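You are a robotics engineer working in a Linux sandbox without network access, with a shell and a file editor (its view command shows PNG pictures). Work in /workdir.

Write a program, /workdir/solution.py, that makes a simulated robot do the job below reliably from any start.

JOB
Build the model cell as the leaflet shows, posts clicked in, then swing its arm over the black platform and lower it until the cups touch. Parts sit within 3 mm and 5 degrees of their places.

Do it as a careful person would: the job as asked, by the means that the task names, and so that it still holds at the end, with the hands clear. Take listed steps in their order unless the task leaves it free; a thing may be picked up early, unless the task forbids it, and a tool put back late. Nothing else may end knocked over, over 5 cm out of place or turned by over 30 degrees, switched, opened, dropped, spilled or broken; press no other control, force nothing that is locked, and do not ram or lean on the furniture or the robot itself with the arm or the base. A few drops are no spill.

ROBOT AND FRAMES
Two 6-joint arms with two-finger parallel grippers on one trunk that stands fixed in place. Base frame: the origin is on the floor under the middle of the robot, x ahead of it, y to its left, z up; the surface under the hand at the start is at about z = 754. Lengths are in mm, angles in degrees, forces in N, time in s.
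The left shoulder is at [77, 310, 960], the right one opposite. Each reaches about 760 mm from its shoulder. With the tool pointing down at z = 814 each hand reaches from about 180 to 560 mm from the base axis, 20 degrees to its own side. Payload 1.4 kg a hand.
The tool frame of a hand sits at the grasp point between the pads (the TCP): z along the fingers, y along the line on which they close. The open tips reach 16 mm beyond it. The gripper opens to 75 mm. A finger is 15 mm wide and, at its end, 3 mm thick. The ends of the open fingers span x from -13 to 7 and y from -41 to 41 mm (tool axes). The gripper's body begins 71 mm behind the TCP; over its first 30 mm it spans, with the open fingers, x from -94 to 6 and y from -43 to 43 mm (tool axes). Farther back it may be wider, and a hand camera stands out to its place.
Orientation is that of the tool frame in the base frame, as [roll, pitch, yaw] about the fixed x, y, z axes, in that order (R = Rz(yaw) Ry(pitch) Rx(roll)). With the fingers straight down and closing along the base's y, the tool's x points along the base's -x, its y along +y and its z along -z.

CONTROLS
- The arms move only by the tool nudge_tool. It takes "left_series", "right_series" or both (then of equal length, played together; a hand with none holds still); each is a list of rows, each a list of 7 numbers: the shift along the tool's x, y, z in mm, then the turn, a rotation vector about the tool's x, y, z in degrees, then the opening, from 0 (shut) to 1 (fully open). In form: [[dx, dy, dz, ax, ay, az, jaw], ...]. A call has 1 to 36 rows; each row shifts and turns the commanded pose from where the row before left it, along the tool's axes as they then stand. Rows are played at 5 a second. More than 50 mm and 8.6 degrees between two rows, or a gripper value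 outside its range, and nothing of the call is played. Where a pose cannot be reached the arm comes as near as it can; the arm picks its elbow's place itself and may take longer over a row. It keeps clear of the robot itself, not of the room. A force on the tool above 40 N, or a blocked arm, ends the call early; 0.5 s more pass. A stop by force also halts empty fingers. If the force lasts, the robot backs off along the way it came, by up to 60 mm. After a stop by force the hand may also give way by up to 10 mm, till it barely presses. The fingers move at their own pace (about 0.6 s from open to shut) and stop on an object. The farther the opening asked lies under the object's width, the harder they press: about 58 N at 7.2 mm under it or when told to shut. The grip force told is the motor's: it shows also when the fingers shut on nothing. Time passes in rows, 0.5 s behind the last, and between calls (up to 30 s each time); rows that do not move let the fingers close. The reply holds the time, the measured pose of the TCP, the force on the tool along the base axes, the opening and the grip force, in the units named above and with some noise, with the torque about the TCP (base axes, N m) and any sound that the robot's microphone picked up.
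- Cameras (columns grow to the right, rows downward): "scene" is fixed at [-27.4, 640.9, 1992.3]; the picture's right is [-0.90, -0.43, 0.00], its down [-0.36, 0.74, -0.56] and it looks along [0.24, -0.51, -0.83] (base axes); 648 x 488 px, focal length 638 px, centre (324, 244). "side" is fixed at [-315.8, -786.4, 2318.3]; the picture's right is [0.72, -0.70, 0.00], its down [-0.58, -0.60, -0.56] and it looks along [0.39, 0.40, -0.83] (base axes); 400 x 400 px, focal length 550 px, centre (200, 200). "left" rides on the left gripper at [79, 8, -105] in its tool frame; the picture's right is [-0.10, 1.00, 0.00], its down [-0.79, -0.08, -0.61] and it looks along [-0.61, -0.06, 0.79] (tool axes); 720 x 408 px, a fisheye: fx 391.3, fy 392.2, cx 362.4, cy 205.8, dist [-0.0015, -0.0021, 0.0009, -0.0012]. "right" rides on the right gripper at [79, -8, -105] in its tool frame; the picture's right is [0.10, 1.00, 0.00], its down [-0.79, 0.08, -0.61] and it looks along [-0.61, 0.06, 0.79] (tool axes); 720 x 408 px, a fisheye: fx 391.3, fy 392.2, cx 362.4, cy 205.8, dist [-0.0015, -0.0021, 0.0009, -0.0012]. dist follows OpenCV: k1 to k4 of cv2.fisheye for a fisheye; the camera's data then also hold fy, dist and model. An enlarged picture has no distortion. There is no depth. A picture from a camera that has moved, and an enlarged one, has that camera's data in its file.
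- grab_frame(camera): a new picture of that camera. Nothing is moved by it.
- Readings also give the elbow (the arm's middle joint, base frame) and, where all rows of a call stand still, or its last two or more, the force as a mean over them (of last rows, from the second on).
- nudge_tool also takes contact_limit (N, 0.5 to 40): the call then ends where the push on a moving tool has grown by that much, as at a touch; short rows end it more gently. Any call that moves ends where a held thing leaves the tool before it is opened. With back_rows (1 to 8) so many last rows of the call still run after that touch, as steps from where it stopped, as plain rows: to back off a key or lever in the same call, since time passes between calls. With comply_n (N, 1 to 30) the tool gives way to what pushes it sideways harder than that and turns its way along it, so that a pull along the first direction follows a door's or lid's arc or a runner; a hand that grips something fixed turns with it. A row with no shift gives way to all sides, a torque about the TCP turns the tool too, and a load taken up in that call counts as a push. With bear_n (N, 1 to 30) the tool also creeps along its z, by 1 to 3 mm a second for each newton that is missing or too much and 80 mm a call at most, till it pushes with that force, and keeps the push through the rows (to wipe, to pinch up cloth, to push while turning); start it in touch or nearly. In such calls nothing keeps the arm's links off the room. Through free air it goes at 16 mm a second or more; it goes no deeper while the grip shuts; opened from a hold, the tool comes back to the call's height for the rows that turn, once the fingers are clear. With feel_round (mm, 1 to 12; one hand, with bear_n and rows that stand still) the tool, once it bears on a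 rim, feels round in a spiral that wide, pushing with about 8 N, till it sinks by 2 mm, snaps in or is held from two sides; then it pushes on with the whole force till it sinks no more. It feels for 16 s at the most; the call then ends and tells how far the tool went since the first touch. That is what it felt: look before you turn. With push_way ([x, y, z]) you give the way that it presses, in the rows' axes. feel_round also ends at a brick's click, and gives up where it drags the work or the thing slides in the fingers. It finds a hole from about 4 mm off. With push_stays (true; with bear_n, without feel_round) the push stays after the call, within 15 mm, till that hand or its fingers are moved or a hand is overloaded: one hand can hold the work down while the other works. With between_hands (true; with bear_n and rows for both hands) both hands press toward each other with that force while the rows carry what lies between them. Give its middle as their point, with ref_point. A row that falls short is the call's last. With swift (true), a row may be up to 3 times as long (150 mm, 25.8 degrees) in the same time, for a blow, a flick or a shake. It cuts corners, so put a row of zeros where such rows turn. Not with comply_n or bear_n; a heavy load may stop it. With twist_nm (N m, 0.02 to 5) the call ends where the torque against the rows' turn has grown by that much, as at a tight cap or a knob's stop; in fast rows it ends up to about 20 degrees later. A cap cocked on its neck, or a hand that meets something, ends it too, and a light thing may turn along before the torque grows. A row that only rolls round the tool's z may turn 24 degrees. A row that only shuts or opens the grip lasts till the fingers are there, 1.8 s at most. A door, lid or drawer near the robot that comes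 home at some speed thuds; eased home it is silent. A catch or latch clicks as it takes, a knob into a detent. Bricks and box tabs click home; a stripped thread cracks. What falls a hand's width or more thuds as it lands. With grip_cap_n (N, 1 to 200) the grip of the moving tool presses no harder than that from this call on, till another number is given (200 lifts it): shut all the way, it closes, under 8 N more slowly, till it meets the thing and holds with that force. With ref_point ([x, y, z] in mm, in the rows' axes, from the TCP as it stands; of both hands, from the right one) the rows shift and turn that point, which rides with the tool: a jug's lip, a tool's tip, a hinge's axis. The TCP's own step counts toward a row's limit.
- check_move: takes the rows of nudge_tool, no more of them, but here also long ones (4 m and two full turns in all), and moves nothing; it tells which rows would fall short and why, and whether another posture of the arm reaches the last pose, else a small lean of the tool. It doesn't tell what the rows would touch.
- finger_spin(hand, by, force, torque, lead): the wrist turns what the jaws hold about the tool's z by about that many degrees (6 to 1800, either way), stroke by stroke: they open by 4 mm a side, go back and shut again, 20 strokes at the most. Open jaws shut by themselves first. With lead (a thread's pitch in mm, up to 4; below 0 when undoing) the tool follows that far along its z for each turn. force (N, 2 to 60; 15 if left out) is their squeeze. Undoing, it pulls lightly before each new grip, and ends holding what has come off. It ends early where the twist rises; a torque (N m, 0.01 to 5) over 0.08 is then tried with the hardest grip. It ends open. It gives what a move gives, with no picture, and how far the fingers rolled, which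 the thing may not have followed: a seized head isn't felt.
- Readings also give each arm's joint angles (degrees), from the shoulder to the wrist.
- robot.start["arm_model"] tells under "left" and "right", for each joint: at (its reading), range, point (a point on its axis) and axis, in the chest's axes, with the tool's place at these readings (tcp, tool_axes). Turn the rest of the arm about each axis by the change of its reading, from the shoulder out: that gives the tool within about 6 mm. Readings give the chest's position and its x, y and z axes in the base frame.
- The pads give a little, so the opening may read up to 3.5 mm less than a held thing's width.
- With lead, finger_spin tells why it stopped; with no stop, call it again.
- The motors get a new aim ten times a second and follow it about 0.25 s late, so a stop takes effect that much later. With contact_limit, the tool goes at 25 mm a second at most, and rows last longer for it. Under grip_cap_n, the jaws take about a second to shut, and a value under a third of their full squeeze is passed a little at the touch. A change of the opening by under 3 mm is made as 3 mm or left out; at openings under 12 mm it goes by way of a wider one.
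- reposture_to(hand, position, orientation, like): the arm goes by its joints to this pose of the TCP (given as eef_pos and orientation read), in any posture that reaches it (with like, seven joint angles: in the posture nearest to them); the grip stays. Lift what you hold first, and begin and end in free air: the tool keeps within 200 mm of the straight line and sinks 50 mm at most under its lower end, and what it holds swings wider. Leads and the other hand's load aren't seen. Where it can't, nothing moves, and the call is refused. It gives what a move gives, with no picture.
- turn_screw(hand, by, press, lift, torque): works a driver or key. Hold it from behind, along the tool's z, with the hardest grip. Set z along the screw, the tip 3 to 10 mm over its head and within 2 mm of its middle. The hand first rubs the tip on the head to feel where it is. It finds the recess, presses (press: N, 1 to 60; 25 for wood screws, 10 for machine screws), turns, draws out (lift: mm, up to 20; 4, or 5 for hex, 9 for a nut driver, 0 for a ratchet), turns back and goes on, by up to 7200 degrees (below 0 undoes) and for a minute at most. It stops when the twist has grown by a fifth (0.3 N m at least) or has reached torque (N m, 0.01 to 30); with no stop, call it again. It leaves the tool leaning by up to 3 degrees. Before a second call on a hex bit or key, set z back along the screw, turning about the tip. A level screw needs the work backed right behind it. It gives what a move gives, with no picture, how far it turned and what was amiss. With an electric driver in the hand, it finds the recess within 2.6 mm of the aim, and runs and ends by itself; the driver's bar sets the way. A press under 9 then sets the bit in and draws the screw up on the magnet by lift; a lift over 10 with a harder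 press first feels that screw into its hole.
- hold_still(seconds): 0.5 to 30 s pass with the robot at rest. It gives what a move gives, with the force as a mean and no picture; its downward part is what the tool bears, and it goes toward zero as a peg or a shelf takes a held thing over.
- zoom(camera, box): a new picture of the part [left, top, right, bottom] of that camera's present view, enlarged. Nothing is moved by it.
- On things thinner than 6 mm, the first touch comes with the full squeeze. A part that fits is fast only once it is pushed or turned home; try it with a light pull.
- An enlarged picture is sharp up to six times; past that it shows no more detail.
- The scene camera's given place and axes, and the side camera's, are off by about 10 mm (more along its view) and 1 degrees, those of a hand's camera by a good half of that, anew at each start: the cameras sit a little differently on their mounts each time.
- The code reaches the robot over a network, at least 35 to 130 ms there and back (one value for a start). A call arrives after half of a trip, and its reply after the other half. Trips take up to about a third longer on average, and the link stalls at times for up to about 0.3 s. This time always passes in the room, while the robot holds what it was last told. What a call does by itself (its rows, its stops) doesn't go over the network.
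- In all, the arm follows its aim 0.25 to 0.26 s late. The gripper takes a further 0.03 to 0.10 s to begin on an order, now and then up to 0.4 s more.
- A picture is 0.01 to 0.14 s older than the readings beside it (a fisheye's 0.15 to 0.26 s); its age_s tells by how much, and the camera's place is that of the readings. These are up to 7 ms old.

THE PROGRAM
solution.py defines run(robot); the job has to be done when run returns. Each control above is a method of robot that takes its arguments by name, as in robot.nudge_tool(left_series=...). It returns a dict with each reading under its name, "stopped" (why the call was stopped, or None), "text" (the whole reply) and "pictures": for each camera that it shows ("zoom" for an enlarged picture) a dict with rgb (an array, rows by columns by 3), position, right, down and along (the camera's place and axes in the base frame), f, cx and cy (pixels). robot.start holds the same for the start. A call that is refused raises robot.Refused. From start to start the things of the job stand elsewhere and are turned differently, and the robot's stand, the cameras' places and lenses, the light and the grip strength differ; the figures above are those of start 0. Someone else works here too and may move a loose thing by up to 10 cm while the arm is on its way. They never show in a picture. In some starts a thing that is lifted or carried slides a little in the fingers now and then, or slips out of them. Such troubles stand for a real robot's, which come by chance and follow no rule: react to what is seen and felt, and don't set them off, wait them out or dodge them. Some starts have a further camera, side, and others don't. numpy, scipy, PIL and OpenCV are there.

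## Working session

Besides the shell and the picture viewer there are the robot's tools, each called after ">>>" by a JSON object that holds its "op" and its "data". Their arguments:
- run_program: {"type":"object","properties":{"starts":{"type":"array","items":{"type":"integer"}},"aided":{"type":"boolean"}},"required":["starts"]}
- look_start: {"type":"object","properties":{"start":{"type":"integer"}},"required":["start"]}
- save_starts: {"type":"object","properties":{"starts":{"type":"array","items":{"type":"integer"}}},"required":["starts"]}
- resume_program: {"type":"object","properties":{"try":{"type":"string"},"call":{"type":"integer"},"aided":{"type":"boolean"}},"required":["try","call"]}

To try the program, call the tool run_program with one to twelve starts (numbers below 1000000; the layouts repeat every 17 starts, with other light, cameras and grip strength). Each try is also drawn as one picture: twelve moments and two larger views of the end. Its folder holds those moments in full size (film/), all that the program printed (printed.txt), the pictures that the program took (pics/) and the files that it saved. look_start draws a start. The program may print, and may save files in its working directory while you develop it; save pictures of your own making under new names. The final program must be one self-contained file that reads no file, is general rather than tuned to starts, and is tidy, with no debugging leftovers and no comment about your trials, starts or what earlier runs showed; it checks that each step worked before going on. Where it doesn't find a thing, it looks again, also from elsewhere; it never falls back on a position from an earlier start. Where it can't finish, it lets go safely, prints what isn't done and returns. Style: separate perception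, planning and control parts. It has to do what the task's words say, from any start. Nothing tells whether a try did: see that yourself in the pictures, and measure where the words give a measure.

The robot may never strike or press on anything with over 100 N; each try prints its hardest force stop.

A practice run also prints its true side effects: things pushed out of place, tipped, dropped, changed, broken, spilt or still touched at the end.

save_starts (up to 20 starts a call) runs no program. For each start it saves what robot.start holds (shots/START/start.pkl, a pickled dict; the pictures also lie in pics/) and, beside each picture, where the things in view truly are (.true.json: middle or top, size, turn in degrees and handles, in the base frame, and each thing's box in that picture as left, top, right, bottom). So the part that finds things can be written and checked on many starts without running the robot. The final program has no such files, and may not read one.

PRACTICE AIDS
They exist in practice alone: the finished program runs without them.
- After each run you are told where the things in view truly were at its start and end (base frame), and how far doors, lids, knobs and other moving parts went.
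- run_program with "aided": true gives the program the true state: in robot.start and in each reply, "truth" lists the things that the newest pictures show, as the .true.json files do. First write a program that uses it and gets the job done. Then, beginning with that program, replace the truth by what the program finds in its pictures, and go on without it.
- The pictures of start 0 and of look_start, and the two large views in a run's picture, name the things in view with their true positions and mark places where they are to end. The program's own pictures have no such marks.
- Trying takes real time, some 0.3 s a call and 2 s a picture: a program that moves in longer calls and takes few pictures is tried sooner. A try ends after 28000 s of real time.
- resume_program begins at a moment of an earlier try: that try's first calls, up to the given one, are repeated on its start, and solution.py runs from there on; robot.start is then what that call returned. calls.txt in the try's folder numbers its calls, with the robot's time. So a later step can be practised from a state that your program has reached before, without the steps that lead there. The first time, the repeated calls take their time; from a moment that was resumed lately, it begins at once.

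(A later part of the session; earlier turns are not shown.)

```bash
cd /workdir && cat src/h_job.py src/i_handling.py
```

```text
# ---------------------------------------------------------------------------------------------
# Control: looking about
# ---------------------------------------------------------------------------------------------

PLATE_TOP = 754.0


class Lookout:
    """Takes the cameras where they are needed, and keeps the record of the bench true."""

    def __init__(self, robot):
        self.robot = robot
        self.bench = Bench()
        self.arms = self.bench.arms
        self.fixed = {}

    def find_cell(self):
        """Finds the plate, which defines the cell's frame, and places the fixed cameras by it."""
        views = {name: View(picture) for name, picture in self.robot.start["pictures"].items()}
        for view in views.values():
            view.pose = shifted(view.told_pose, -PLATE_TOP * UP)
        plates = spot_plate(list(views.values()), Floor((450, 0), 450, 650, 8), np.arange(0, 360, 4))
        if not plates:
            raise Trouble("the red plate is not in view")
        base = inverse(shifted(plates[0], PLATE_TOP * UP))
        obstacles = Obstacles(model_solids(self.bench.setting))
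        for name in views.keys() - {"left", "right"}:
            view = views[name]
            if locate_camera(view, base @ view.told_pose, np.diag(np.r_[[1.5 * DEG] * 3, [25] * 3] ** 2), obstacles):
                self.fixed[name] = view.pose
        for side in ("left", "right"):
            self.arms.append(Arm(self.robot, side, base, views[side]))
            self.arms[-1].place_view(views[side], self.bench.solids(self.arms[-1]))

    def fixed_views(self):
        """New pictures from the fixed cameras, without the parts that the robot covers."""
        views = [View(self.robot.grab_frame(camera=name)["pictures"][name]) for name in self.fixed]
        for view, pose in zip(views, self.fixed.values()):
            view.pose = pose
            for solid in self.bench.robot_solids():
                view.hide(hull_points(solid._replace(radius=0.8 * solid.radius)))
        return views

    def travel(self, arm, tool):
        planner = Planner(arm, self.bench.solids(arm))
        goal = planner.reach(tool)
        if goal is None:
            raise Trouble("a pose is out of reach")
        arm.follow(planner.route(arm.angles, goal))

    def look(self, arm):
        return arm.look(self.bench.solids(arm))

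    def look_at(self, arm, point, turned=0, distance=300, lean=5):
        """Takes the hand to where it sees the point, about this far turned from the arm's line; None if it cannot."""
        planner = Planner(arm, self.bench.solids(arm))
        heading = heading_of(point - arm.foot) + turned
        options = sorted(product((0, 20, -20, 45, -45), (5, 20, -10, 35), (0, 50, -50, 100)),
                         key=lambda option: abs(option[0]) + abs(option[1] - lean) + abs(option[2]) / 3)
        for aside, leaning, farther in options:
            tool = looking_at(point, heading + aside, leaning, distance + farther)
            if (planner.room([tool]) or 0) > 35:
                self.travel(arm, tool)
                return self.look(arm)
        return None

    def park(self, arm):
        """Folds the arm back to its own side."""
        outward = np.sign(arm.chain.points[0, 1])
        place = arm.chain.points[0] + 270 * level(45 * outward) + vec(0, 0, 40)
        tool = arm.calibration.base @ hand_pose(place, 35 * outward, 10)
        if norm(tool[:3, 3] - arm.tool[:3, 3]) > 25:
            self.travel(arm, tool)

    def get_bearings(self):
        """Calibrates both arms by looks at the plate, and takes stock of the table."""
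        self.find_cell()
        views = self.fixed_views()
        self.bench.fixtures = [leaflet_solid(pose) for pose in spot_leaflet(views, Floor((200, 0), 330, 600))]
        self.bench.take_stock(views)
        views = []
        for arm in reversed(self.arms):
            side = np.sign(arm.foot[1] - np.mean([other.foot[1] for other in self.arms]))
            for y, turned, distance in ((100, 0, 340), (120, 35, 280), (110, -35, 280), (250, -15 * side, 340)):
                views.append(self.look_at(arm, vec(-60, side * y, 0), turned, distance))
            if len(arm.calibration.sightings) < 3:
                raise Trouble(f"the {arm.side} hand's camera does not find the plate")
            self.park(arm)
        views = [view for view in views if view]
        self.see_model(views)
        views += self.fixed_views()
        self.bench.things = []
        self.bench.fixtures = [leaflet_solid(pose) for pose in spot_leaflet(views, Floor((200, 0), 330, 600))]
        self.bench.take_stock(views)
        self.bench.fixtures += [placed_at(post.pose, [RACK])[0] for post in self.bench.loose(POST)]

    def make_way(self, arm=None):
        """Parks the arms, but for one."""
        for other in self.arms:
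            if other is not arm:
                self.park(other)

    def views_of(self, point, distance, turns, lean=5):
        """Pictures of a point from the nearer hand, taken from several sides."""
        for arm in sorted(self.arms, key=lambda arm: norm(arm.foot - point)):
            self.make_way(arm)
            views = [view for view in (self.look_at(arm, point, turned, distance, lean) for turned in turns) if view]
            if views:
                return arm, views
        raise Trouble("no hand can look at a place")

    def search(self, kind):
        """The loose parts of a kind, however they rest; where none is known, it looks again and then from elsewhere."""
        bench, kinds = self.bench, akin(kind)
        if not bench.loose(*kinds):
            self.make_way()
            bench.take_stock(self.fixed_views())
        points = plan_search(bench)
        for turned, point in product((0, 40, -40), points):
            if bench.loose(*kinds):
                return bench.loose(*kinds)
            if point is points[0]:
                bench.mistaken.clear()
            with suppress(Trouble):
                bench.take_stock(self.views_of(point, 360, [turned])[1])
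        raise Trouble(f"no {kind.name} is to be seen")

    def sight(self, arm, thing, views=None, wide=False):
        """Measures a resting part, by default in a new picture; False if it is not there."""
        views = views or [self.look(arm)]
        others = [carry(other.pose, CHEESE.corners) for other in self.bench.things if other.kind is CHEESE and other is not thing]
        found = measure_resting([view.without(others) for view in views], thing,
                                Obstacles(self.bench.solids(arm, thing) + GROUND), wide)
        if found:
            thing.kind, thing.pose = found.kind, found.pose
        if wide:
            self.bench.take_stock(views)
        return bool(found) and thing in self.bench.things

    def see_tool(self, view, arm):
        return view.pose @ inverse(arm.calibration.mount)

    def see_load(self, arm):
        """Measures the held part in a new picture and returns its pose in the cell."""
        load, view = arm.load, self.look(arm)
        if load.kind is not PLATFORM:
            view.hidden[:] = 0
        for hole in self.bench.holes if load.kind is POST else ():
            view.hide(hole + ring(HOLE_RADIUS + 1, 0))
        tool = self.see_tool(view, arm)
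        pose = measure_held(view, load.kind, tool @ load.pose, Obstacles(self.bench.solids(arm) + GROUND))
        if pose is None or not arm.holding:
            raise Trouble(f"the {load.kind.name} is not in the hand")
        load.pose = inverse(tool) @ pose
        return pose

    def see_model(self, views):
        """Measures the model arm's setting, searching its whole range where it is not as expected."""
        everywhere = [vec(*setting) for setting in product(range(-20, 90, 10), range(0, 45, 10))]
        for guesses, sigma in (([self.bench.setting], 3), (everywhere, 6)):
            setting = measure_model(views, guesses, sigma)
            if setting is not None:
                self.bench.setting = setting
                return
        raise Trouble("the model arm is not to be seen")


# ---------------------------------------------------------------------------------------------
# Control: handling the parts and the model arm
# ---------------------------------------------------------------------------------------------


class Handler(Lookout):
    def __init__(self, robot):
        super().__init__(robot)
        self.misjudged = 0.0  # how much more the model arm's swing was seen to be than the hand on it told

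    def pick(self, thing, plan):
        """Takes a part from where it lies; False if it was not there, or had to be laid down again for a better grip."""
        arm, kind, grip = plan.arm, thing.kind, plan.grip

        def grasp(back=0):
            turned = heading_of((inverse(thing.pose) @ plan.pose)[:, 0])
            return backed_off(thing.pose @ upright((0, 0, 0), turned - wrap(turned, kind.period)) @ grip, back)

        self.make_way(arm)
        arm.opening = plan.opening
        self.travel(arm, grasp(HOVER))
        if not self.sight(arm, thing, wide=True):
            self.bench.dismiss(thing)
            self.bench.missed = thing.place
            return False
        planner = Planner(arm, self.bench.solids(arm, thing))
        miss = step_between(arm.tool, grasp(HOVER))
        if thing.kind is not kind or norm(miss[3:]) > 50 or norm(miss[:3]) > 25 * DEG or (planner.room([grasp()]) or 0) < 2:
            return False
        arm.move(grasp(HOVER), grasp(42))
        before = thing.place
        if not self.sight(arm, thing) or norm(thing.place - before) > 6:
            arm.move(backed_off(arm.tool, 40))
            return False
        arm.move(grasp(25), grasp(8), grasp(3), grasp())
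        arm.settle(grasp(), 1.5)
        arm.shut()
        if abs(arm.width + 1.5 - kind.width(grip)) > 5:
            arm.release(plan.opening)
            arm.move(grasp(42))
            return False
        self.bench.things.remove(thing)
        self.bench.vacated.append(thing)
        arm.load = Load(kind, shifted(inverse(grip), carry(inverse(arm.tool), grasp()[:3, 3]) * (1, 0, 1)), arm.width)
        arm.move(shifted(arm.tool, kind.lift * UP), step=10)
        if not plan.direct and not (kind is LYING_POST and self.stand_up(arm)):
            self.lay_aside(arm)
            return False
        self.see_load(arm)
        return True

    def stand_up(self, arm):
        """Lets the table turn a post that is held crosswise, in a light grip; False if there is no room for that."""
        plan = plan_uprighting(self.bench, arm)
        if plan:
            tools, post = plan
            self.travel(arm, shifted(tools[0], 25 * UP))
            arm.move(tools[0], step=5)
            arm.shut(force=10)
            arm.move(*tools[1:], step=6)
            arm.shut()
            arm.load = Load(POST, inverse(tools[-1]) @ post, arm.width)
            arm.move(shifted(arm.tool, POST.lift * UP), step=10)
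        return bool(plan)

    def lay_aside(self, arm):
        """Puts the held part down in the open, where it can be gripped as it should be."""
        pose, kind = plan_laying(self.bench, arm), arm.load.kind
        tool = pose @ inverse(arm.load.pose)
        self.travel(arm, shifted(tool, 40 * UP))
        arm.move(shifted(tool, 8 * UP), shifted(tool, 3 * UP), tool)
        arm.settle(tool, 2, rounds=2)
        arm.release(min(arm.width + 16, JAW_SPAN))
        flat = Thing(CHEESE, frame((*pose[:2, 3], TABLE_Z + CHEESE_HEIGHT / 2)))
        self.bench.things.append(flat if kind is ROLLED_CHEESE else Thing(kind, pose))
        arm.move(drawn_back(tool, 50), step=8)

    def fetch(self, find, goal, approach):
        """Picks up the nearest of the parts that find() gives, in a grip that suits the goal; returns the arm."""
        for _ in range(8):
            things = sorted(find(), key=lambda thing: (thing.kind.fallen, norm(thing.place - goal[:3, 3])))
            plans = ((thing, plan_transfer(self.bench, thing, goal, approach)) for thing in things)
            thing, plan = next((pair for pair in plans if pair[1]), (None, None))
            if not plan:
                self.bench.dismiss(*things)
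            elif self.pick(thing, plan):
                return plan.arm
        raise Trouble("no part for the next step could be picked up")

    def bring(self, arm, goal, approach, hover):
        """Carries the held part by way of one offset from the goal to another; returns the goal as it is turned."""
        kind = arm.load.kind
        put = plan_put(arm, Planner(arm, self.bench.solids(arm), kind.opening), kind, inverse(arm.load.pose), goal, approach)
        if not put:
            raise Trouble(f"the {kind.name} cannot be put down as it is held")
        self.travel(arm, shifted(put.pose, approach) @ inverse(arm.load.pose))
        tool = shifted(put.pose, hover) @ inverse(self.see_load(arm)) @ arm.tool
        arm.move(nudged(tool, 0.2 * step_between(tool, arm.tool)), tool, step=6)
        arm.settle(tool, 3, rounds=1)
        return put.pose

    def sink(self, arm, see, goal, rock, done, tries=4):
        """Sets what is seen down lightly, each time nearer to a goal just under its place; lifts it if that fails."""
        seen, clear = see(arm), 0.0
        for _ in range(tries):
            miss, aimed, held = step_between(seen, goal), arm.aimed, inverse(arm.tool) @ seen
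            low = nudged(seen, miss * (0.7, 0.7, 0.7, 0.55, 0.55, 0)) @ inverse(seen) @ aimed
            low[2, 3] = arm.tool[2, 3] + miss[5]
            down = [shifted(low, height * UP) for height in (11, 8, 5.5, 3.5, 1.5, 0)]
            around = [shifted(low, rock * level(heading)) for heading in (0, 180, 90, 270) if rock]
            arm.move(shifted(aimed, clear * UP), *down, *around, low)
            seen, clear = see(arm), 7.0
            if done(seen[:3, 3]) and abs((arm.tool @ held - seen)[2, 3]) < 2.5:
                return True
            if norm((arm.aimed - arm.tool)[:2, 3]) > 11 or seen[2, 3] - goal[2, 3] > 20:
                break
        arm.move(arm.tool, shifted(arm.tool, 16 * UP), step=5)
        return False

    def put(self, arm, goal, approach, hover, depth, rock, done):
        """Brings the held part and sinks it until it is done; a fresh start from above shows anew how it is held."""
        for _ in range(4):
            pose = self.bring(arm, goal, approach, hover)
            if self.sink(arm, self.see_load, shifted(pose, -depth * UP), rock, done):
                return pose
        raise Trouble(f"the {arm.load.kind.name} does not go into its place")

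    def set_down(self, arm, goal, tolerance):
        """Sets the held part on a flat place, within a tolerance; returns the part."""
        pose = self.put(arm, goal, 25 * UP, 10 * UP, 2, 0, lambda place: norm((place - goal[:3, 3])[:2]) < tolerance)
        return self.leave(arm, shifted(pose, (arm.tool @ arm.load.pose - pose)[:3, 3] * (1, 1, 0)))

    def gauge_post(self, arm, hole, outward):
        """Rests the held post on the plate beside a hole, which tells how far from the camera it is held."""
        self.bring(arm, frame(hole), post_approach(outward), 20 * UP + 14 * outward)
        arm.push(5, shifted(arm.tool, (PEG_LENGTH - (arm.tool @ arm.load.pose)[2, 3]) * UP))
        seen = self.see_load(arm)
        tool = seen @ inverse(arm.load.pose)
        arm.load.pose = inverse(tool) @ propped(seen, (tool @ arm.calibration.mount)[:3, 3])
        arm.move(arm.tool, shifted(arm.tool, 12 * UP), step=6)

    def set_in_hole(self, arm, hole, outward):
        """Brings the held post to a hole from the side that is free, and lets its peg sink in."""
        self.put(arm, frame(hole), post_approach(outward), 17 * UP + 3.5 * outward, -3, 3.5, lambda place: place[2] < 7)

    def let_go(self, arm):
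        kind = arm.load.kind
        arm.release(kind.opening)
        arm.move(shifted(arm.tool, min(kind.lift, 50) * UP))

    def leave(self, arm, pose):
        """Lets go of the held part at this pose, and returns it."""
        thing = Thing(arm.load.kind, pose)
        self.bench.things.append(thing)
        self.let_go(arm)
        return thing

    def free_places(self, kind):
        """Poses off the plate from which such parts were taken, and where nothing stands now."""
        return [old.pose for old in reversed(self.bench.vacated) if old.kind is kind and ground_under(old.place) < 0
                and all(norm((old.place - thing.place)[:2]) > kind.opening for thing in self.bench.things)]

    def put_back(self, arm):
        """Returns the held part to a free place, or else lowers it until it touches."""
        kind = arm.load.kind
        arm.move(shifted(arm.tool, 25 * UP), step=8)
        for pose in self.free_places(kind):
            with suppress(Trouble):
                if kind is not POST:
                    return self.set_down(arm, pose, 8)
                self.set_in_hole(arm, pose[:3, 3], 0 * UP)
                return self.leave(arm, pose)
            if not arm.holding:
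                return None
        arm.play(poses_between(arm.aim, shifted(arm.aim, -200 * UP), 5, 4), contact_limit=6)
        return self.let_go(arm)

    def press_cap(self, post):
        """Presses a post that stands in its hole with the shut fingertips; returns whether it clicked."""
        plan = plan_transfer(self.bench, post, post.pose, 30 * UP)
        if not plan:
            raise Trouble("a post cannot be reached")
        arm, cap = plan.arm, shifted(plan.pose, (POST_HEIGHT + 1.5) * UP)
        tip = inverse(hand_pose((0, 0, 0), 0, plan.lean) @ frame((np.clip(0.4 * plan.lean, -4, 4), 0, -FINGER_TIP[0][2])))
        self.make_way(arm)
        arm.opening, arm.clicked = 0.0, False
        self.travel(arm, shifted(cap, 30 * UP) @ inverse(tip))
        if not self.sight(arm, post) or norm(post.place - plan.pose[:3, 3]) > 6:
            self.bench.things.remove(post)
            raise Trouble("a post does not stand in its hole")
        post.pose = plan.pose
        arm.move(shifted(cap, 15 * UP) @ inverse(tip))
        if self.sink(arm, lambda arm: self.see_tool(self.look(arm), arm) @ tip, shifted(cap, -4 * UP), 0,
                     lambda place: norm((place - cap[:3, 3])[:2]) < 1.3, tries=8):
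            arm.press()
        arm.move(shifted(arm.tool, 8 * UP), shifted(arm.tool, 25 * UP))
        return arm.clicked

    def steer(self, plan, joint):
        """Turns the gripped model arm to the plan's end or onto something; the command leads by what its friction takes."""
        arm, bench = plan.arm, self.bench
        pose, command = model_pose(bench.setting), bench.setting
        grip, held = inverse(pose) @ arm.aimed, carry(inverse(arm.tool) @ pose, plan.point) * (1, 0, 1)
        way, moved = np.sign(plan.end - command)[joint], np.inf

        def felt():
            return model_setting(plan.point, carry(arm.tool, held)) + (self.misjudged, 0)

        bench.setting = felt()
        for _ in range(20):
            left = plan.end - bench.setting
            touching = joint == RISE and bench.setting[RISE] < 3 and moved < 0.2
            if left[joint] * way < 0.2 or touching or norm(command - bench.setting) > 20:
                break
            step = np.clip(0.7 * left, -12, 12)
            step[joint] = way * max(way * step[joint], 0.7)
            arm.move(*(model_pose(s) @ grip for s in np.linspace(command, command + step, 6)[1:]))
            command, moved = command + step, abs(felt() - bench.setting)[joint]
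            bench.setting = felt()

    def bear_down(self, arm):
        """Lowers the gripped model arm until it yields no more or pushes back; returns whether it came to rest on something."""
        free = norm(arm.force)
        for _ in range(4):
            before = arm.tool
            arm.move(shifted(arm.aimed, -4 * UP), step=2)
            if before[2, 3] - arm.tool[2, 3] < 1 or norm(arm.force) > free + 7:
                return True
        return False

    def turn_model(self, joint, goal):
        """Grips the model's forearm, takes it towards a setting and lets go; returns whether its cups were felt to land."""
        plan = plan_handhold(self.bench, goal)
        if not plan:
            raise Trouble("the model arm cannot be gripped")
        arm = plan.arm

        def grasp(back=0):
            return drawn_back(model_pose(self.bench.setting) @ plan.grip, back)

        self.make_way(arm)
        arm.opening = MODEL_OPENING
        self.travel(arm, grasp(HOVER))
        self.see_model([self.look(arm)])
        arm.move(grasp(40), grasp(10), grasp(3), grasp())
        arm.settle(grasp(), 2)
        arm.shut()
        self.steer(plan, joint)
        landed = joint == RISE and self.bench.setting[RISE] < 3.5 and self.bear_down(arm)
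        arm.move(shifted(arm.tool, -2.5 * landed * UP))
        arm.release(MODEL_OPENING)
        arm.move(grasp(20), grasp(HOVER))
        felt = self.bench.setting[SWING] - self.misjudged
        self.see_model(self.views_of(carry(model_pose(self.bench.setting), WRIST), 250, (-35, 35))[1])
        self.misjudged = np.clip(self.bench.setting[SWING] - felt, -3, 3)
        return landed
```

```bash
cd /workdir && cat src/j_job.py src/z_dev.py
```

```text
# ---------------------------------------------------------------------------------------------
# The job
# ---------------------------------------------------------------------------------------------

MOST_MISHAPS = 12
LAYERS = [frame(DISC + (layer + 0.5) * CHEESE_HEIGHT * UP) for layer in range(KIT[akin(CHEESE)])]


class Job(Handler):
    """The leaflet's steps. Each does one piece of its work if any is left, and returns whether it is complete."""

    def __init__(self, robot):
        super().__init__(robot)
        self.landings = 0  # how often the cups were felt to land since the last swing

    def check_stack(self):
        """Counts the cheeses on the disc from two sides; one that is out of place is loose, with those above it."""
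        arm, views = self.views_of(DISC + 45 * UP, 260, (-40, 40), lean=20)
        stack = [Thing(CHEESE, layer) for layer in LAYERS]
        others = [thing for thing in self.bench.things if thing.kind is not CHEESE or norm((thing.place - DISC)[:2]) > 20]
        self.bench.things = others + stack
        while stack and not (self.sight(arm, stack[-1], views) and abs(stack[-1].place[2] - LAYERS[len(stack) - 1][2, 3]) < 8):
            self.bench.things.remove(stack.pop())
        sound, tolerance = True, 8 if self.bench.built(POST) else 2.3  # the posts centre a stack as they go in
        for cheese in stack:
            self.sight(arm, cheese, views)
            cheese.built = sound = sound and norm((cheese.place - DISC)[:2]) < tolerance
        self.bench.take_stock(views)

    def stack_cheeses(self):
        def strays():
            near = [cheese for cheese in self.bench.loose(*akin(CHEESE)) if norm((cheese.place - DISC)[:2]) < 62]
            return sorted(near, key=lambda cheese: -cheese.place[2])

        missing = LAYERS[len(self.bench.built(CHEESE)):]
        if missing and len(strays()) > 1:
            for aside in self.free_places(CHEESE)[:1]:
                self.set_down(self.fetch(lambda: strays()[:1], aside, 25 * UP), aside, 8)
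        elif missing:
            arm = self.fetch(lambda: strays() or self.search(CHEESE), missing[0], 25 * UP)
            cheese = self.set_down(arm, missing[0], 1.0)
            cheese.built = self.sight(arm, cheese) and norm((cheese.place - missing[0][:3, 3]) / (1, 1, 3)) < 1.8
            if len(missing) == 1 or not cheese.built:
                self.check_stack()
        return not missing

    def fit_posts(self):
        for hole in HOLES:
            post = next((thing for thing in self.bench.things if thing.kind is POST and norm(thing.place - hole) < 6), None)
            if post is None:
                outward = unit(hole - DISC)
                arm = self.fetch(lambda: self.search(POST), frame(hole), post_approach(outward))
                self.gauge_post(arm, hole, outward)
                arm.clicked = False
                self.set_in_hole(arm, hole, outward)
                if not arm.clicked:
                    arm.press()
                if not arm.clicked and norm(self.see_load(arm)[:3, 3] - hole) > 7:
                    raise Trouble("a post has missed its hole")
                self.leave(arm, frame(hole)).built = arm.clicked
                return False
            if not post.built:
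                if not any(self.press_cap(post) for _ in range(3)):
                    print("A post was pressed hard, but was not heard to click.")
                post.built = True
        return True

    def seat_platform(self):
        if not self.bench.built(PLATFORM):
            seat = upright(NEST + PLATFORM_SIZE[2] / 2 * UP, NEST_HEADING + 90)
            arm = self.fetch(lambda: self.search(PLATFORM), seat, 30 * UP)
            seat = self.put(arm, seat, 30 * UP, 15 * UP, 3, 3.5, lambda place: place[2] < PLATFORM_SIZE[2] / 2 + 2.5)
            arm.move(arm.tool)
            platform = self.leave(arm, seat)
            seen = self.sight(arm, platform)
            if not seen:
                arm, views = self.views_of(NEST, 260, (-40, 40))
                seen = self.sight(arm, platform, views)
            miss = step_between(platform.pose, seat)
            platform.built = seen and norm(miss[3:]) < 2.5 and norm(miss[:3]) < 3 * DEG
        return bool(self.bench.built(PLATFORM))

    def swing_arm(self):
        swing, rise = self.bench.setting
        if abs(swing) > 2.5:
            self.landings = 0
            self.turn_model(SWING, vec(0, rise))
            return False
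        return True

    def lower_arm(self):
        rise = self.bench.setting[RISE]
        if not self.landings or rise > 1.75 * self.landings:
            self.landings = self.landings + 1 if self.turn_model(RISE, vec(0, min(0.5, rise - 1))) else 0
            return False
        return True

    def free_hands(self):
        """Puts down what is still held; returns the places over which something was lost."""
        lost = []
        for arm in self.arms:
            if arm.holding:
                self.put_back(arm)
            if arm.load:
                lost.append(arm.tool[:3, 3] * (1, 1, 0))
                arm.load = None
            if 3 < arm.width and arm.opening == 0:
                arm.release(min(arm.width + 24, JAW_SPAN))
                arm.move(drawn_back(arm.tool, 60))
        return lost

    def recover(self):
        """Frees the hands after a mishap and finds out what it has changed."""
        for place in self.free_hands():
            self.bench.missed = place
            self.bench.take_stock(self.views_of(place, 320, (-30, 30))[1])
        if len(self.bench.built(POST)) < len(HOLES):
            self.check_stack()
        self.make_way()
        self.bench.take_stock(self.fixed_views())


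def run(robot):
    job = Job(robot)
    steps = [("stack the cheeses", job.stack_cheeses), ("click the posts in", job.fit_posts),
             ("seat the platform", job.seat_platform), ("swing the arm", job.swing_arm), ("lower the arm", job.lower_arm)]
    left, mishaps = steps, []
    try:
        job.get_bearings()
        for _ in range(50):
            try:
                left = list(steps)
                while left and left[0][1]():
                    left.pop(0)
            except (Trouble, robot.Refused) as mishap:
                mishaps.append(mishap)
                if len(mishaps) > MOST_MISHAPS:
                    raise
                with suppress(Trouble):
                    job.recover()
            if not left:
                break
    except (Trouble, robot.Refused) as mishap:
        print("Stopped:", mishap)
    with suppress(Trouble, robot.Refused):
        job.free_hands()
    for arm in job.arms:
        with suppress(Trouble, robot.Refused):
            job.park(arm)
    print("Not done: " + ", ".join(name for name, _ in left) if left else "The cell is built and its arm is lowered.")


# ---- development hooks (not part of the final program) ----
import copy as _copy, time as _time, traceback as _tb, pickle as _pk, os as _os
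np.set_printoptions(precision=2, suppress=True, linewidth=220)
_MOST, _TROUBLES = 460, 5
_out = open('out.txt', 'w', buffering=1); _t0 = _time.time(); _n = {'call': 0, 'fit': 0}; _rec = []
def _log(*a): print('%6.1f c%d' % (_time.time() - _t0, _n['call']), *a, file=_out)
def _kname(k): return next(n.lower() for n, v in globals().items() if v is k)
def _hl(T):
    return 'p%s h%.0f l%.0f' % (T[:3, 3].round(1), heading_of(np.cross(T[:3, 1], UP)), np.degrees(np.arctan2(T[:3, 2] @ unit(np.cross(T[:3, 1], UP)), -T[2, 2])))
class _Spy:
    def __init__(s, r): s._r = r; s.start = r.start; _n['truth'] = r.start.get('truth'); _truth('x', UP)
    def __getattr__(s, k):
        f = getattr(s._r, k)
        if k == 'Refused': return f
        def g(**kw):
            _n['call'] in _states or _snap(); _n['call'] += 1
            if _n['call'] > _MOST or _n.get('troubles', 0) > _TROUBLES: raise RuntimeError('dev cap')
            r = f(**kw)
            for p in r.get('pictures', {}).values(): p['_call'] = _n['call']
            if r.get('truth'): _n['truth'] = r['truth']
            return r
        return g
def _wrap(owner, name, after):
    f = owner[name] if isinstance(owner, dict) else getattr(owner, name)
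    def g(*a, **k):
        t = _time.time(); r = f(*a, **k); after(r, _time.time() - t, *a, **k); return r
    owner.__setitem__(name, g) if isinstance(owner, dict) else setattr(owner, name, g)
_vi = View.__init__
def _view_init(s, p): _vi(s, p); s.picture = p
View.__init__ = _view_init
def _after_play(r, t, arm, poses, rest=2, **o):
    e = step_between(arm.aim, arm.reading)
    extra = [l[:130] for l in arm.reply['text'].splitlines() if not l.startswith(('left_', 'right_', 'chest', 'time_s', 'left joints', 'right joints'))]
    _log('   play', arm.side[0], len(poses), o or '', _hl(arm.tool), 'err', e[3:].round(1), 'r%.1f' % (norm(e[:3]) / DEG), 'F', arm.force.round(0), 'w', arm.width, *extra)
    _rec.append(dict(what='play', call=_n['call'], side=arm.side, aim=arm.aim, angles=arm.angles, reply={k: v for k, v in arm.reply.items() if k.startswith(arm.side)}))
_wrap(Arm, 'play', _after_play)
def _draw(view, edges, pose):
    im = np.ascontiguousarray(cv2.resize(view.picture['rgb'], None, fx=2, fy=2, interpolation=cv2.INTER_CUBIC)); tc = inverse(view.pose) @ pose
    for e in edges:
        l = carry(tc, e.points); px = view.pixels(l)
        for p in px[view.shows(px) & (l[:, 2] > 0)]: cv2.circle(im, tuple(np.round((p * 2 - .5) * 8).astype(int).tolist()), 8, (0, 255, 0), -1, cv2.LINE_AA, 3)
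    return im
def _after_locate(r, t, view, expected, cov, obstacles):
    view.plate = plate_outline(view.pose[:3, 3], obstacles) if r else []
    d = (view.pose @ frame((0, 0, 130)))[:3, 3] - (expected @ frame((0, 0, 130)))[:3, 3]
    _log('  plate', 'sh %.2f n %d rot %s tcp %s' % (r.share, r.count, (r.x[:3] / DEG).round(2), d.round(1)) if r else None)
    _rec.append(dict(what='plate', call=_n['call'], pose=view.pose, expected=expected, cov=cov, obstacles=vars(obstacles)))
_wrap(globals(), 'locate_camera', _after_locate)
def _truth(name, place):
    T = _n.get('truth') or []; T = T['things'] if isinstance(T, dict) else T
    for t in T:
        if t['name'] == 'model arm turret': _n['pivot'] = vec(*t['pivot'][:2], 754)
    if 'pivot' not in _n: return ''
    near = [(np.array(t['centre']) - _n['pivot'] - (55 * UP - 1 if name == 'post' else 0) * UP, t.get('yaw')) for t in T if name.split()[-1] in t['name']]
    return 'TRUE %s %s' % min(near, key=lambda p: norm(p[0] - place)) if near else ''
def _after_measure(r, t, views, shape, guess, prior, obstacles, *a, **k):
    _n.setdefault('fits', []).append(r)
_wrap(globals(), 'measure', _after_measure)
def _report(what, pose, views, kind, guess, obstacles, **more):
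    fits, _n['fits'] = _n['fits'], []; v = views[-1]; shown = pose if pose is not None else fits[0][0]
    _log('  ' + what, _kname(kind), pose is not None and pose[:3, 3].round(1), 'h%.0f' % heading_of(shown[:, 0]), 'tilt', (shown[:2, 2] / DEG).round(1), 'd', (step_between(guess, shown) / [DEG, DEG, DEG, 1, 1, 1]).round(1),
         *['%s%.2f/%d' % ('*' * (p is pose), f.share, f.count) for p, f in sorted(fits, key=lambda x: -x[1].share)[:3]], _truth(kind.name, shown[:3, 3]))
    _rec.append(dict(what=what, call=_n['call'], kind=_kname(kind), calls=[x.picture.get('_call') for x in views], poses=[x.pose for x in views], guess=guess, result=pose, obstacles=vars(obstacles), hidden=[np.packbits(x.hidden) for x in views], **more))
    edges = [e._replace(points=carry(shown, e.points)) for e in kind.outline(carry(inverse(shown), v.pose[:3, 3]))] + getattr(v, 'plate', [])
    cv2.imwrite('fit_%03d.jpg' % _n['call'], _draw(v, edges, np.eye(4))[..., ::-1], [1, 80])
_wrap(globals(), 'measure_resting', lambda r, t, views, thing, ob, wide: _report('resting', r and r.pose, views, (r or thing).kind, thing.pose, ob, wide=wide))
_wrap(globals(), 'measure_held', lambda r, t, view, kind, guess, ob: _report('held', r, [view], kind, guess, ob))
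_wrap(Planner, 'route', lambda r, t, s, a, b: _log('  route', len(r), 'clear %.0f..%.0f' % (s.clearance(a), s.clearance(b)), 'q', (b / DEG).round(), 't%.1f' % t))
_wrap(globals(), 'plan_transfer', lambda r, t, s, th, *a: _log(' plan', _kname(th.kind), th.place.round(), r and (round(r.score), r.arm.side, r.lean, round(heading_of(r.pose[:, 0])), round(r.opening)), 't%.1f' % t))
_wrap(globals(), 'plan_handhold', lambda r, t, b, goal: _log(' handhold', goal, r and (round(r.score), r.arm.side, r.point.round(), _hl(r.grip), r.grip[2, 1].round(2), r.end), 't%.1f' % t))
def _after_model(r, t, views, guesses, sigma):
    _log('  model', r, 'guesses', len(guesses), guesses[0], 'TRUE', [x.get('now') for x in (_n.get('truth') or []) if 'now' in x]); v = views[-1]; pose = model_pose(guesses[0] if r is None else r)
    edges = [e._replace(points=carry(pose, e.points)) for e in model_outline(carry(inverse(pose), v.pose[:3, 3]))] + getattr(v, 'plate', [])
    cv2.imwrite('fit_%03d.jpg' % _n['call'], _draw(v, edges, np.eye(4))[..., ::-1], [1, 80])
_wrap(globals(), 'measure_model', _after_model)
_wrap(globals(), 'model_setting', lambda r, *a: _log('  setting', r))
_wrap(Bench, 'take_stock', lambda r, t, s, v: _n.__setitem__('fits', []) or _log(' stock', [(_kname(x.kind)[:2], *x.place[:2].round().tolist()) for x in s.things if not x.built], 't%.1f' % t))
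_ti = Trouble.__init__
def _trouble(s, *a): _ti(s, *a); _n['troubles'] = _n.get('troubles', 0) + 1; _log('TROUBLE', type(s).__name__, *a); print('c%d' % _n['call'], *a)
Trouble.__init__ = _trouble
_states = {}
def _plain(o):
    if isinstance(o, _Spy): return ('robot',)
    if isinstance(o, Kind): return ('kind', _kname(o))
    if isinstance(o, tuple) and hasattr(o, '_fields'): return ('nt', type(o).__name__, [_plain(x) for x in o])
    if isinstance(o, Job): o = _copy.copy(o); del o.arms
    if type(o).__name__ in ('Job', 'Arm', 'Chain', 'Calibration', 'Bench', 'Thing', 'Load'):
        return ('obj', type(o).__name__, {k: _plain({a: b for a, b in v.items() if a != 'pictures'} if k == 'reply' else v) for k, v in vars(o).items()})
    if isinstance(o, (list, tuple)): return (type(o).__name__, [_plain(x) for x in o])
    if isinstance(o, dict): return ('dict', {k: _plain(v) for k, v in o.items()})
    return ('raw', o.copy() if isinstance(o, np.ndarray) else o)
def _alive(p, robot):
    t = p[0]
    if t == 'robot': return robot
    if t == 'kind': return globals()[p[1].upper().replace(' ', '_')]
    if t == 'nt': return globals()[p[1]](*[_alive(x, robot) for x in p[2]])
    if t == 'obj':
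        o = object.__new__(globals()[p[1]]); vars(o).update({k: _alive(v, robot) for k, v in p[2].items()})
        if p[1] == 'Job': o.arms = o.bench.arms
        return o
    if t in ('list', 'tuple'): return {'list': list, 'tuple': tuple}[t](_alive(x, robot) for x in p[1])
    if t == 'dict': return {k: _alive(v, robot) for k, v in p[1].items()}
    return p[1]
_wrap(Job, '__init__', lambda r, t, s, robot: _n.__setitem__('job', s))
def _snap(*a, **k): _states[_n['call']] = _pk.dumps(_plain(_n['job']))
_pl = Arm.play
def _play(s, *a, **k): _snap(); return _pl(s, *a, **k)
Arm.play = _play
_run = run
def run(robot):
    robot = _Spy(robot)
    try:
        if '_STATE' in globals():
            _n['call'] = _CALL; _n['job'] = _alive(_pk.loads(_STATE), robot); experiment(_n['job'])
        elif 'experiment' in globals(): experiment(Job(robot))
        else: _run(robot)
    except Exception as e: _log('CRASH', repr(e), '' if 'dev cap' in repr(e) else _tb.format_exc()[-900:]); print('CRASH', repr(e))
    _snap(); _log('end'); _pk.dump(_rec, open('rec.pkl', 'wb')); _pk.dump(_states, open('states.pkl', 'wb'))
```

```bash
cd /workdir && cat src/d_finding.py
```

```text
# ---------------------------------------------------------------------------------------------
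# Perception: finding the things
# ---------------------------------------------------------------------------------------------

class Floor:
    """A grid of places on the table and the plate, on which pictures vote for where a thing is."""

    def __init__(self, middle, half_x, half_y, step=4.0):
        self.step = step
        xs, ys = (np.arange(-half, half + 1, step) for half in (half_x, half_y))
        self.places = np.stack(np.meshgrid(xs + middle[0], ys + middle[1], [0.0], indexing="ij"), -1)[:, :, 0]
        self.slices = {}

    def grounded(self):
        """The same grid, with heights counted from what is underfoot and not from the plate's top."""
        floor = copy(self)
        floor.places, floor.slices = self.places + ground_under(self.places)[..., None] * UP, {}
        return floor

    def share(self, view, colour, points, heading=0.0):
        """For each place, what share of these level points of a thing there shows in this colour."""
        key = (id(view), colour, points[0, 2])
        if key not in self.slices:
            pixels = view.project(self.places + points[0, 2] * UP)
            self.slices[key] = view.sample(getattr(view.colours, colour).astype(np.float32), pixels) * view.shows(pixels)
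        cells = np.round(carry(upright((0, 0, 0), heading), points)[:, :2] / self.step).astype(int)
        reach = np.abs(cells).max()
        kernel = np.zeros((2 * reach + 1, 2 * reach + 1), np.float32)
        np.add.at(kernel, tuple((cells + reach).T), 1 / len(cells))
        return cv2.filter2D(self.slices[key], -1, kernel, borderType=cv2.BORDER_CONSTANT)

    def best(self, votes, least, apart=50, headings=(0,), count=1, height=0.0):
        """The poses with the most votes, best first; votes(heading) gives them for each place."""
        scores = np.stack([votes(heading) for heading in headings])
        poses = []
        while len(poses) < count and scores.max() > least:
            k, row, column = np.unravel_index(scores.argmax(), scores.shape)
            poses.append(upright(self.places[row, column] + height * UP, headings[k]))
            scores[:, np.linalg.norm(self.places - self.places[row, column], axis=-1) < apart] = -np.inf
        return poses


def patch(xs, ys, height, spacing=4.0):
    """Level points that fill a rectangle."""
    return box_corners(*(np.arange(low, high + 0.1, spacing) for low, high in (xs, ys)), [height])


def border(xs, ys, height):
    """Level points round a rectangle."""
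    points = patch(xs, ys, height)
    return points[np.any((points == points.min(0)) | (points == points.max(0)), 1, where=[True, True, False])]


def spot_plate(views, floor, headings):
    """Roughly where the red plate lies, with its black foot and disc."""
    x0, x1, y0, y1 = PLATE
    red = border((x0 + 12, x1 - 12), (y0 + 12, y1 - 12), 0)
    around = border((x0 - 24, x1 + 24), (y0 - 24, y1 + 24), 0)
    marks = np.vstack([DISC + ring(14, 0, 24), patch((-32, 32), (-32, 32), 0, 16)])

    def votes(heading):
        return sum(floor.share(view, "red", red, heading)
                   * (floor.share(view, "bare", around, heading) + 0.5 - 0.5 * floor.share(view, "red", marks, heading))
                   for view in views)

    return floor.best(votes, 0.1, headings=headings)


def spot_cheeses(views, floor, count, height=CHEESE_HEIGHT / 2):
    """Places where a cheese may lie."""
    floor = floor.grounded()
    inside, around = np.vstack([ring(r, height, r) for r in (8, 16, 22)]), ring(44, height)
    votes = sum(floor.share(view, "yellow", inside) * (floor.share(view, "empty", around) + 0.2)
                - 0.7 * floor.share(view, "empty", inside) for view in views)
    return floor.best(lambda _: votes, 0.3, 45, count=count, height=height)


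def spot_rolled_cheeses(views, floor, count):
    """Poses in which a cheese may stand on its rim."""
    places = spot_cheeses(views, floor, min(count, 2), CHEESE_RADIUS)
    return [place @ upright((0, 0, 0), heading) for place in places for heading in range(0, 180, 30)]


def spot_platforms(views, floor, count):
    """Poses in which the platform may lie."""
    floor, top = floor.grounded(), PLATFORM_SIZE[2]
    inside, around = patch((-44, 44), (-24, 24), top), border((-60, 60), (-40, 40), top - 5)

    def votes(heading):
        return sum((floor.share(view, "black", inside, heading) * floor.share(view, "empty", around, heading)) ** 2
                   - 0.5 * floor.share(view, "empty", inside, heading) for view in views)

    return floor.best(votes, 0.25, 70, np.arange(0, 180, 10), count, top / 2)


def spot_lying_posts(views, floor, count):
    """Poses in which a post may lie: a black rod with a white cap at one end."""
    floor = floor.grounded()
    rod, cap, beyond = (patch(xs, (0, 0), POST_RADIUS) for xs in ((-38, 50), (-60, -48), (58, 70)))
    sides = [rod + vec(0, y, 0) for y in (-16, 16)]

    def votes(heading):
        total = 0
        for view in views:
            def share(colour, points):
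                return floor.share(view, colour, points, heading)

            thin = share("black", rod) - np.maximum(*(share("black", side) for side in sides))
            ends = share("white", cap) - share("red", cap) - share("black", cap) - share("black", beyond)
            total += np.maximum(thin, 0) ** 2 * (1 + 0.25 * ends) - 0.3 * share("empty", rod)
        return total

    middles = floor.best(votes, 0.4, 40, np.arange(0, 360, 6), count, POST_RADIUS)
    return [middle @ upright((0, 0, 0), turned) @ frame((-50, 0, 0)) for middle in middles for turned in (0, 180)]


def spot_posts(views, floor, count):
    """Places of upright posts: black rods under white caps."""
    def votes_of(view):
        heights = np.arange(15, POST_HEIGHT - POST_CAP, 15)
        rod = np.mean([floor.share(view, "black", ring(2, z, 8)) - floor.share(view, "black", ring(16, z, 16))
                       for z in heights], 0)
        cap = floor.share(view, "white", ring(2, POST_HEIGHT - POST_CAP / 2, 8))
        return np.maximum(rod, 0) * (0.3 + cap)

    votes = sum(cv2.dilate(votes_of(view), np.ones((3, 3))) + votes_of(view) for view in views)
    return floor.best(lambda _: votes, 0.5, 25, count=count)


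def spot_leaflet(views, floor):
    """The middle of the leaflet's lower edge, with x pointing the way that it leans."""
    half = LEAFLET_HALF
    face = [patch((x, x), (-half + 10, half - 10), z) for x, _, z in np.linspace(*LEAFLET_SLOPE, 30)[[1, 10, 19, 28]]]
    ends = [box_corners([row[0, 0]], (-half - 12, half + 12), [row[0, 2]]) for row in face]
    before = patch((-20, -8), (-half, half), TABLE_Z)

    def votes(heading):
        return sum(np.mean([floor.share(view, "white", row, heading) - floor.share(view, "bare", row, heading)
                            - 0.3 * floor.share(view, "white", end, heading) for row, end in zip(face, ends)], 0)
                   + 0.5 * (floor.share(view, "bare", before, heading) - floor.share(view, "white", before, heading))
                   for view in views)

    return floor.best(votes, 0.3, headings=np.arange(-40, 41, 4))


@dataclass(eq=False)
class Kind:
    """A kind of part: how it is found, what room it takes and how it is gripped."""
    name: str
    spot: callable
    outline: callable
    corners: np.ndarray
    solid: Solid
    spheres: np.ndarray
    period: float  # it looks the same after a turn by this angle
    opening: float
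    hold: float  # the height of the pads' middle in its own axes
    depth: float  # how far the fingertips reach below that
    lift: float
    grips: dict  # the hand's heading and lean, and how much speaks against them
    play: tuple  # how far it may turn and shift between the pads, in its own axes
    fallen: bool = False

    def resting(self, tilt=1e-3, shift=5, rise=1):
        """The information on a guess of where it rests."""
        return spread(tilt, tilt, 0.1 if self.period >= 180 else 1e-3, shift, shift, rise)

    def width(self, grip):
        return np.ptp(carry(inverse(grip), self.corners)[:, 1])

    def toppled(self, pose, **changes):
        """The same part on its side."""
        return replace(self, corners=carry(pose, self.corners), solid=placed_at(pose, [self.solid])[0],
                       spheres=np.c_[carry(pose, self.spheres[:, :3]), self.spheres[:, 3]], hold=0, fallen=True, **changes)


SLIDE = ((1, 5, 1), (2, 1, 2.5))  # so many times the play, once a part has slid


def grips_at(headings, leans, cost=0):
    return {(heading, lean): cost + 0.7 * abs(lean - 5) for heading, lean in product(headings, leans)}


GRIPS = grips_at([0], (0, 10, -10, 20, -20, 30, 40))
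STEEP_GRIPS = grips_at([0], (-45, -30, 50, 60), 200)
CHEESE = Kind("cheese", spot_cheeses, cheese_outline, CHEESE_BODY, block((-25, 25), (-25, 25), (-15, 15), 9),
              np.c_[ring(11, 0, 6), np.full(6, 15)], period=15, opening=JAW_SPAN, hold=0, depth=12, lift=50,
              grips=GRIPS, play=((0.5, 0.3, 0.1), (3, 0.7, 3)))
POST = Kind("post", spot_posts, post_outline, POST_BODY, block((-6, 6), (-6, 6), (-PEG_LENGTH, POST_HEIGHT), 5),
            np.array([(0, 0, z, 6) for z in range(-4, 100, 10)]), period=15, opening=32, hold=POST_HEIGHT - 10,
            depth=12, lift=40, grips=grips_at([0], (0, 10, -10, 20)), play=((0.4, 1.5, 0.1), (0.1, 0.4, 2)))
PLATFORM = Kind("platform", spot_platforms, platform_outline, np.vstack(PLATFORM_BODIES), block((-48, 48), (-27, 27), (-9, 9)),
                np.c_[box_corners((-41, -14, 14, 41), (-20, 0, 20), [0]), np.full(12, 9)], period=180,
                opening=JAW_SPAN, hold=3, depth=9, lift=50, grips=GRIPS, play=((0.5, 1.5, 0.7), (2, 0.8, 2)))
ROLLED_CHEESE = CHEESE.toppled(ON_RIM, spot=spot_rolled_cheeses, outline=rolled_cheese_outline, period=180, depth=8,
                               grips=grips_at([0], (0, 15, -15, 30)) | grips_at([90], (0, 15, -15, 30, -30, 45), 30))
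LYING_POST = POST.toppled(LYING, spot=spot_lying_posts, outline=lying_post_outline, period=360, depth=5.5, lift=60,
                          grips=grips_at((0, 180), (0, 15, -15, 30), 200) | grips_at([180], (-20, -30)) | grips_at([0], (30, 40), 50))
# Each part of the kit in the ways that it can rest, and how many there are of it.
KIT = {(CHEESE, ROLLED_CHEESE): 3, (POST, LYING_POST): 3, (PLATFORM,): 1}


def akin(kind):
    return next(kinds for kinds in KIT if kind in kinds)


@dataclass(eq=False)
class Thing:
    kind: Kind
    pose: np.ndarray
    built: bool = False

    @property
    def place(self):
        return self.pose[:3, 3]

    @property
    def middle(self):
        return carry(self.pose, self.kind.corners.mean(0))

    @property
    def solid(self):
        return placed_at(self.pose, [self.kind.solid])[0]


def locate_camera(view, expected, covariance, obstacles):
    """Sets the view's pose by the plate and returns the fit, or None where too little of the plate is found."""
    blur = view.focal[0] * np.sqrt(covariance[:3, :3].trace() + covariance[3:, 3:].trace() / expected[2, 3] ** 2)
    view.pose = expected
    starts = [np.zeros(6)]
    if blur > 12:
        starts += [step_between(expected, inverse(plate) @ expected)
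                   for plate in spot_plate([view], Floor((0, 0), 330, 380), np.arange(-12, 13, 3))]
    reaches = [reach for reach in (30, 20, 12) if reach < 2 * blur] + [8, 5, 3, 3]
    fits = [fit_outline([view], lambda eye: plate_outline(eye, obstacles), lambda x, _: inverse(nudged(expected, x)),
                        np.linalg.inv(2 * covariance), reaches, start) for start in starts]
    fit = max(fits, key=lambda fit: fit.count)
    if fit.count < (100 if blur > 12 else 20) or fit.share < 0.4:
        return None
    view.pose = nudged(expected, fit.x)
    return fit


def measure(views, shape, guess, prior, obstacles, starts=(np.zeros(6),), noise=1.0):
    """Fits a part's outline near a guess of its pose; returns the pose and the fit."""
    def outline(eye):
        return [part_of(edge, ~obstacles.hide(carry(guess, edge.points), carry(guess, eye))) for edge in shape(eye)]

    pixels = max(view.focal[0] / norm(view.pose[:3, 3] - guess[:3, 3]) for view in views)
    widest = np.clip(2.5 * pixels * np.sqrt(np.linalg.inv(prior)[3:, 3:].diagonal().max()), 6, 40)
    reaches = [*np.geomspace(widest, 4, 4).round(), 3]
    fits = [fit_outline(views, outline, lambda x, view: inverse(view.pose) @ nudged(guess, x), prior, reaches, start, noise)
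            for start in starts]
    fit = max(fits, key=lambda fit: fit.count)
    return nudged(guess, fit.x), fit


def credit(views, thing, obstacles):
    """The share of a spotted part's outline that the views show, or 0 if none of them shows it well."""
    fits = [measure([view], thing.kind.outline, thing.pose, thing.kind.resting(), obstacles)[1]
            for view in views if view.shows(view.project(thing.middle))]
    shown = any(fit.share > 0.65 and fit.count > 30 for fit in fits)
    return shown * sum(fit.count for fit in fits) / max(sum(fit.sought for fit in fits), 1)


def cover(views, thing):
    for view in views:
        view.hide(hull_points(thing.solid._replace(radius=thing.solid.radius + 2)))


def measure_resting(views, thing, obstacles, wide):
    """A part as it now rests, or None; a wide search also tries the likeliest spots around it."""
    guesses = [thing]
    for kind in akin(thing.kind) if wide else ():
        spotted = [Thing(kind, pose) for pose in kind.spot(views, Floor(thing.middle, 160, 160), 2)]
        guesses += [guess for guess in spotted if norm((guess.middle - thing.middle)[:2]) < (20 if kind is POST else 45)]
    fits = [(guess.kind, *measure(views, guess.kind.outline, guess.pose, guess.kind.resting(), obstacles)) for guess in guesses]
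    fits.sort(key=lambda fit: -fit[2].share * fit[2].count ** 0.25 * (1.1 if fit[0] is thing.kind else 1))
    found, fit = Thing(*fits[0][:2]), fits[0][2]
    for kind, guess, _ in [other for other in fits if other[0] not in (POST, ROLLED_CHEESE) and fit.share < 0.85][:1]:
        starts = [np.r_[0, 0, 0, share * unit(views[0].pose[:3, 3] - guess[:3, 3])] for share in (0, 15, 35, 70)]
        pose, askew = measure(views, kind.outline, guess, kind.resting(0.12, 10, 15), obstacles, starts)
        if askew.share > max(fit.share + 0.15, 0.65) and carry(pose, kind.corners)[:, 2].min() > TABLE_Z - 8:
            found, fit = Thing(kind, pose), askew
    return found if fit.share > 0.55 and fit.count > 15 else None


def measure_held(view, kind, guess, obstacles):
    """Where a part sits between the pads, which may have let it slide or turn, or None."""
    pivot, axes = kind.hold * guess[:3, 2], guess[:3, :3]
    outline = post_ends if kind is POST else kind.outline
    pose, fit = measure([view], outline, guess, spread_about(pivot, axes, *kind.play), obstacles)
    if fit.weakest < 0.4:
        turns = [angle * DEG * axes[:, 1] for angle in (0, 6, -6, 12, -12, 20, -20)]
        slid = measure([view], outline, guess, spread_about(pivot, axes, *np.multiply(kind.play, SLIDE)), obstacles,
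                       [np.r_[turned, pivot - turn(turned) @ pivot] for turned in turns])
        if slid[1].count > 1.2 * fit.count + 6 and slid[1].weakest > min(fit.weakest + 0.4, 0.7):
            pose, fit = slid
    if kind is POST:
        # A post's width tells too little of its distance, so its sides only place it sideways.
        sideways = spread_about(pivot, axes, (0.4, 0.01, 0.01), (0.01, 0.4, 0.01))
        pose, sides = measure([view], post_sides, pose, sideways, obstacles)
        return pose if fit.count > 5 and sides.share > 0.2 else None
    return pose if fit.share > 0.25 else None


def propped(post, eye):
    """A post's pose, moved along the lines of sight to its two ends so that its peg rests on the plate."""
    length = POST_HEIGHT - POST_CAP
    rays = carry(post, [0 * UP, length * UP]) - eye
    foot, cap = rays / rays[:, 2:] * (PEG_LENGTH - post[2, 3])
    return nudged(post, np.r_[np.cross(UP, cap - foot) / length, foot])


def measure_model(views, guesses, sigma):
    """The model arm's setting that fits best near one of the guesses, or None."""
    def fit_near(guess):
        fit = fit_outline(views, model_outline, lambda x, view: inverse(view.pose) @ model_pose(guess + x),
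                          spread(sigma, sigma), (20, 12, 7, 4, 3))
        return fit._replace(x=guess + fit.x)

    fit = max(map(fit_near, guesses), key=lambda fit: fit.count)
    return fit.x if fit.share > 0.35 and fit.count > 30 else None


class Bench:
    """What is known of the things on the table and of the arms above it."""

    def __init__(self):
        self.things = []
        self.fixtures = []
        self.mistaken = []
        self.vacated = []
        self.missed = DISC  # where a part last went missing
        self.setting = FIRST_SETTING
        self.arms = []

    def standing(self, but=None, model=None):
        """All that does not make way, but for one thing; the model's solids may be given."""
        parts = [thing.solid for thing in self.things if thing is not but]
        return parts + self.fixtures + placed_at(self.chest, STAND) + (model or model_solids(self.setting))

    def solids(self, arm, but=None):
        """All that is in an arm's way or sight, but for one thing."""
        return self.standing(but) + [solid for other in self.arms if other is not arm for solid in arm_solids(other.posture)]

    def robot_solids(self):
        return placed_at(self.chest, STAND) + [solid for arm in self.arms for solid in arm_solids(arm.posture)]

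    @property
    def chest(self):
        return self.arms[-1].calibration.base @ self.arms[-1].chest

    def loose(self, *kinds):
        return [thing for thing in self.things if thing.kind in kinds and not thing.built]

    def built(self, kind):
        return [thing for thing in self.things if thing.kind is kind and thing.built]

    @property
    def holes(self):
        """The plate's holes, and those from which posts were taken."""
        return HOLES + [old.place for old in self.vacated if old.kind is POST]

    def dismiss(self, *things):
        """Takes things off the record that proved to be false, and keeps them from being spotted again."""
        self.mistaken += things
        self.things = [thing for thing in self.things if thing not in things]

    def take_stock(self, views):
        """Forgets loose parts where the views show nothing, and adds those that they show instead."""
        def gone(thing):
            points = carry(thing.pose, thing.kind.spheres[:, :3]) + np.vstack([ring(9, 0, 6), 0 * UP])[:, None]
            return any(np.mean(view.sample(view.colours.empty, pixels) * view.shows(pixels), 1).min() > 0.7
                       for view, pixels in ((view, view.project(points)) for view in views))

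        self.things = [thing for thing in self.things if thing.built or not gone(thing)]
        floor = Floor(carry(self.chest, (BEAM_FRONT + 300, 0, 0)), 330, 760)
        obstacles = Obstacles(self.fixtures + model_solids(self.setting))
        for view in views:
            view.hide(box_corners((-FOOT_HALF, FOOT_HALF), (-FOOT_HALF, FOOT_HALF), (0, FOOT_Z)))
        for thing in self.things:
            cover(views, thing)
        for kinds, count in KIT.items():
            for kind in kinds:
                parts = self.things + [arm.load for arm in self.arms if arm.load]
                self.add_spotted(views, floor, obstacles, kind, count - sum(part.kind in kinds for part in parts))

    def add_spotted(self, views, floor, obstacles, kind, wanted):
        """Puts the likeliest parts of a kind on the record, so many at most."""
        taken = [thing.place for thing in self.things + self.mistaken if thing.kind is kind]
        spotted = [Thing(kind, pose) for pose in (kind.spot(views, floor, wanted + 3) if wanted > 0 else ())
                   if all(norm(pose[:3, 3] - place) > 25 for place in taken)]
        for thing in sorted(spotted, key=lambda thing: -credit(views, thing, obstacles))[:wanted]:
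            if credit(views, thing, obstacles) > (0.65 if kind.fallen else 0.45):
                self.things.append(thing)
                cover(views, thing)
```

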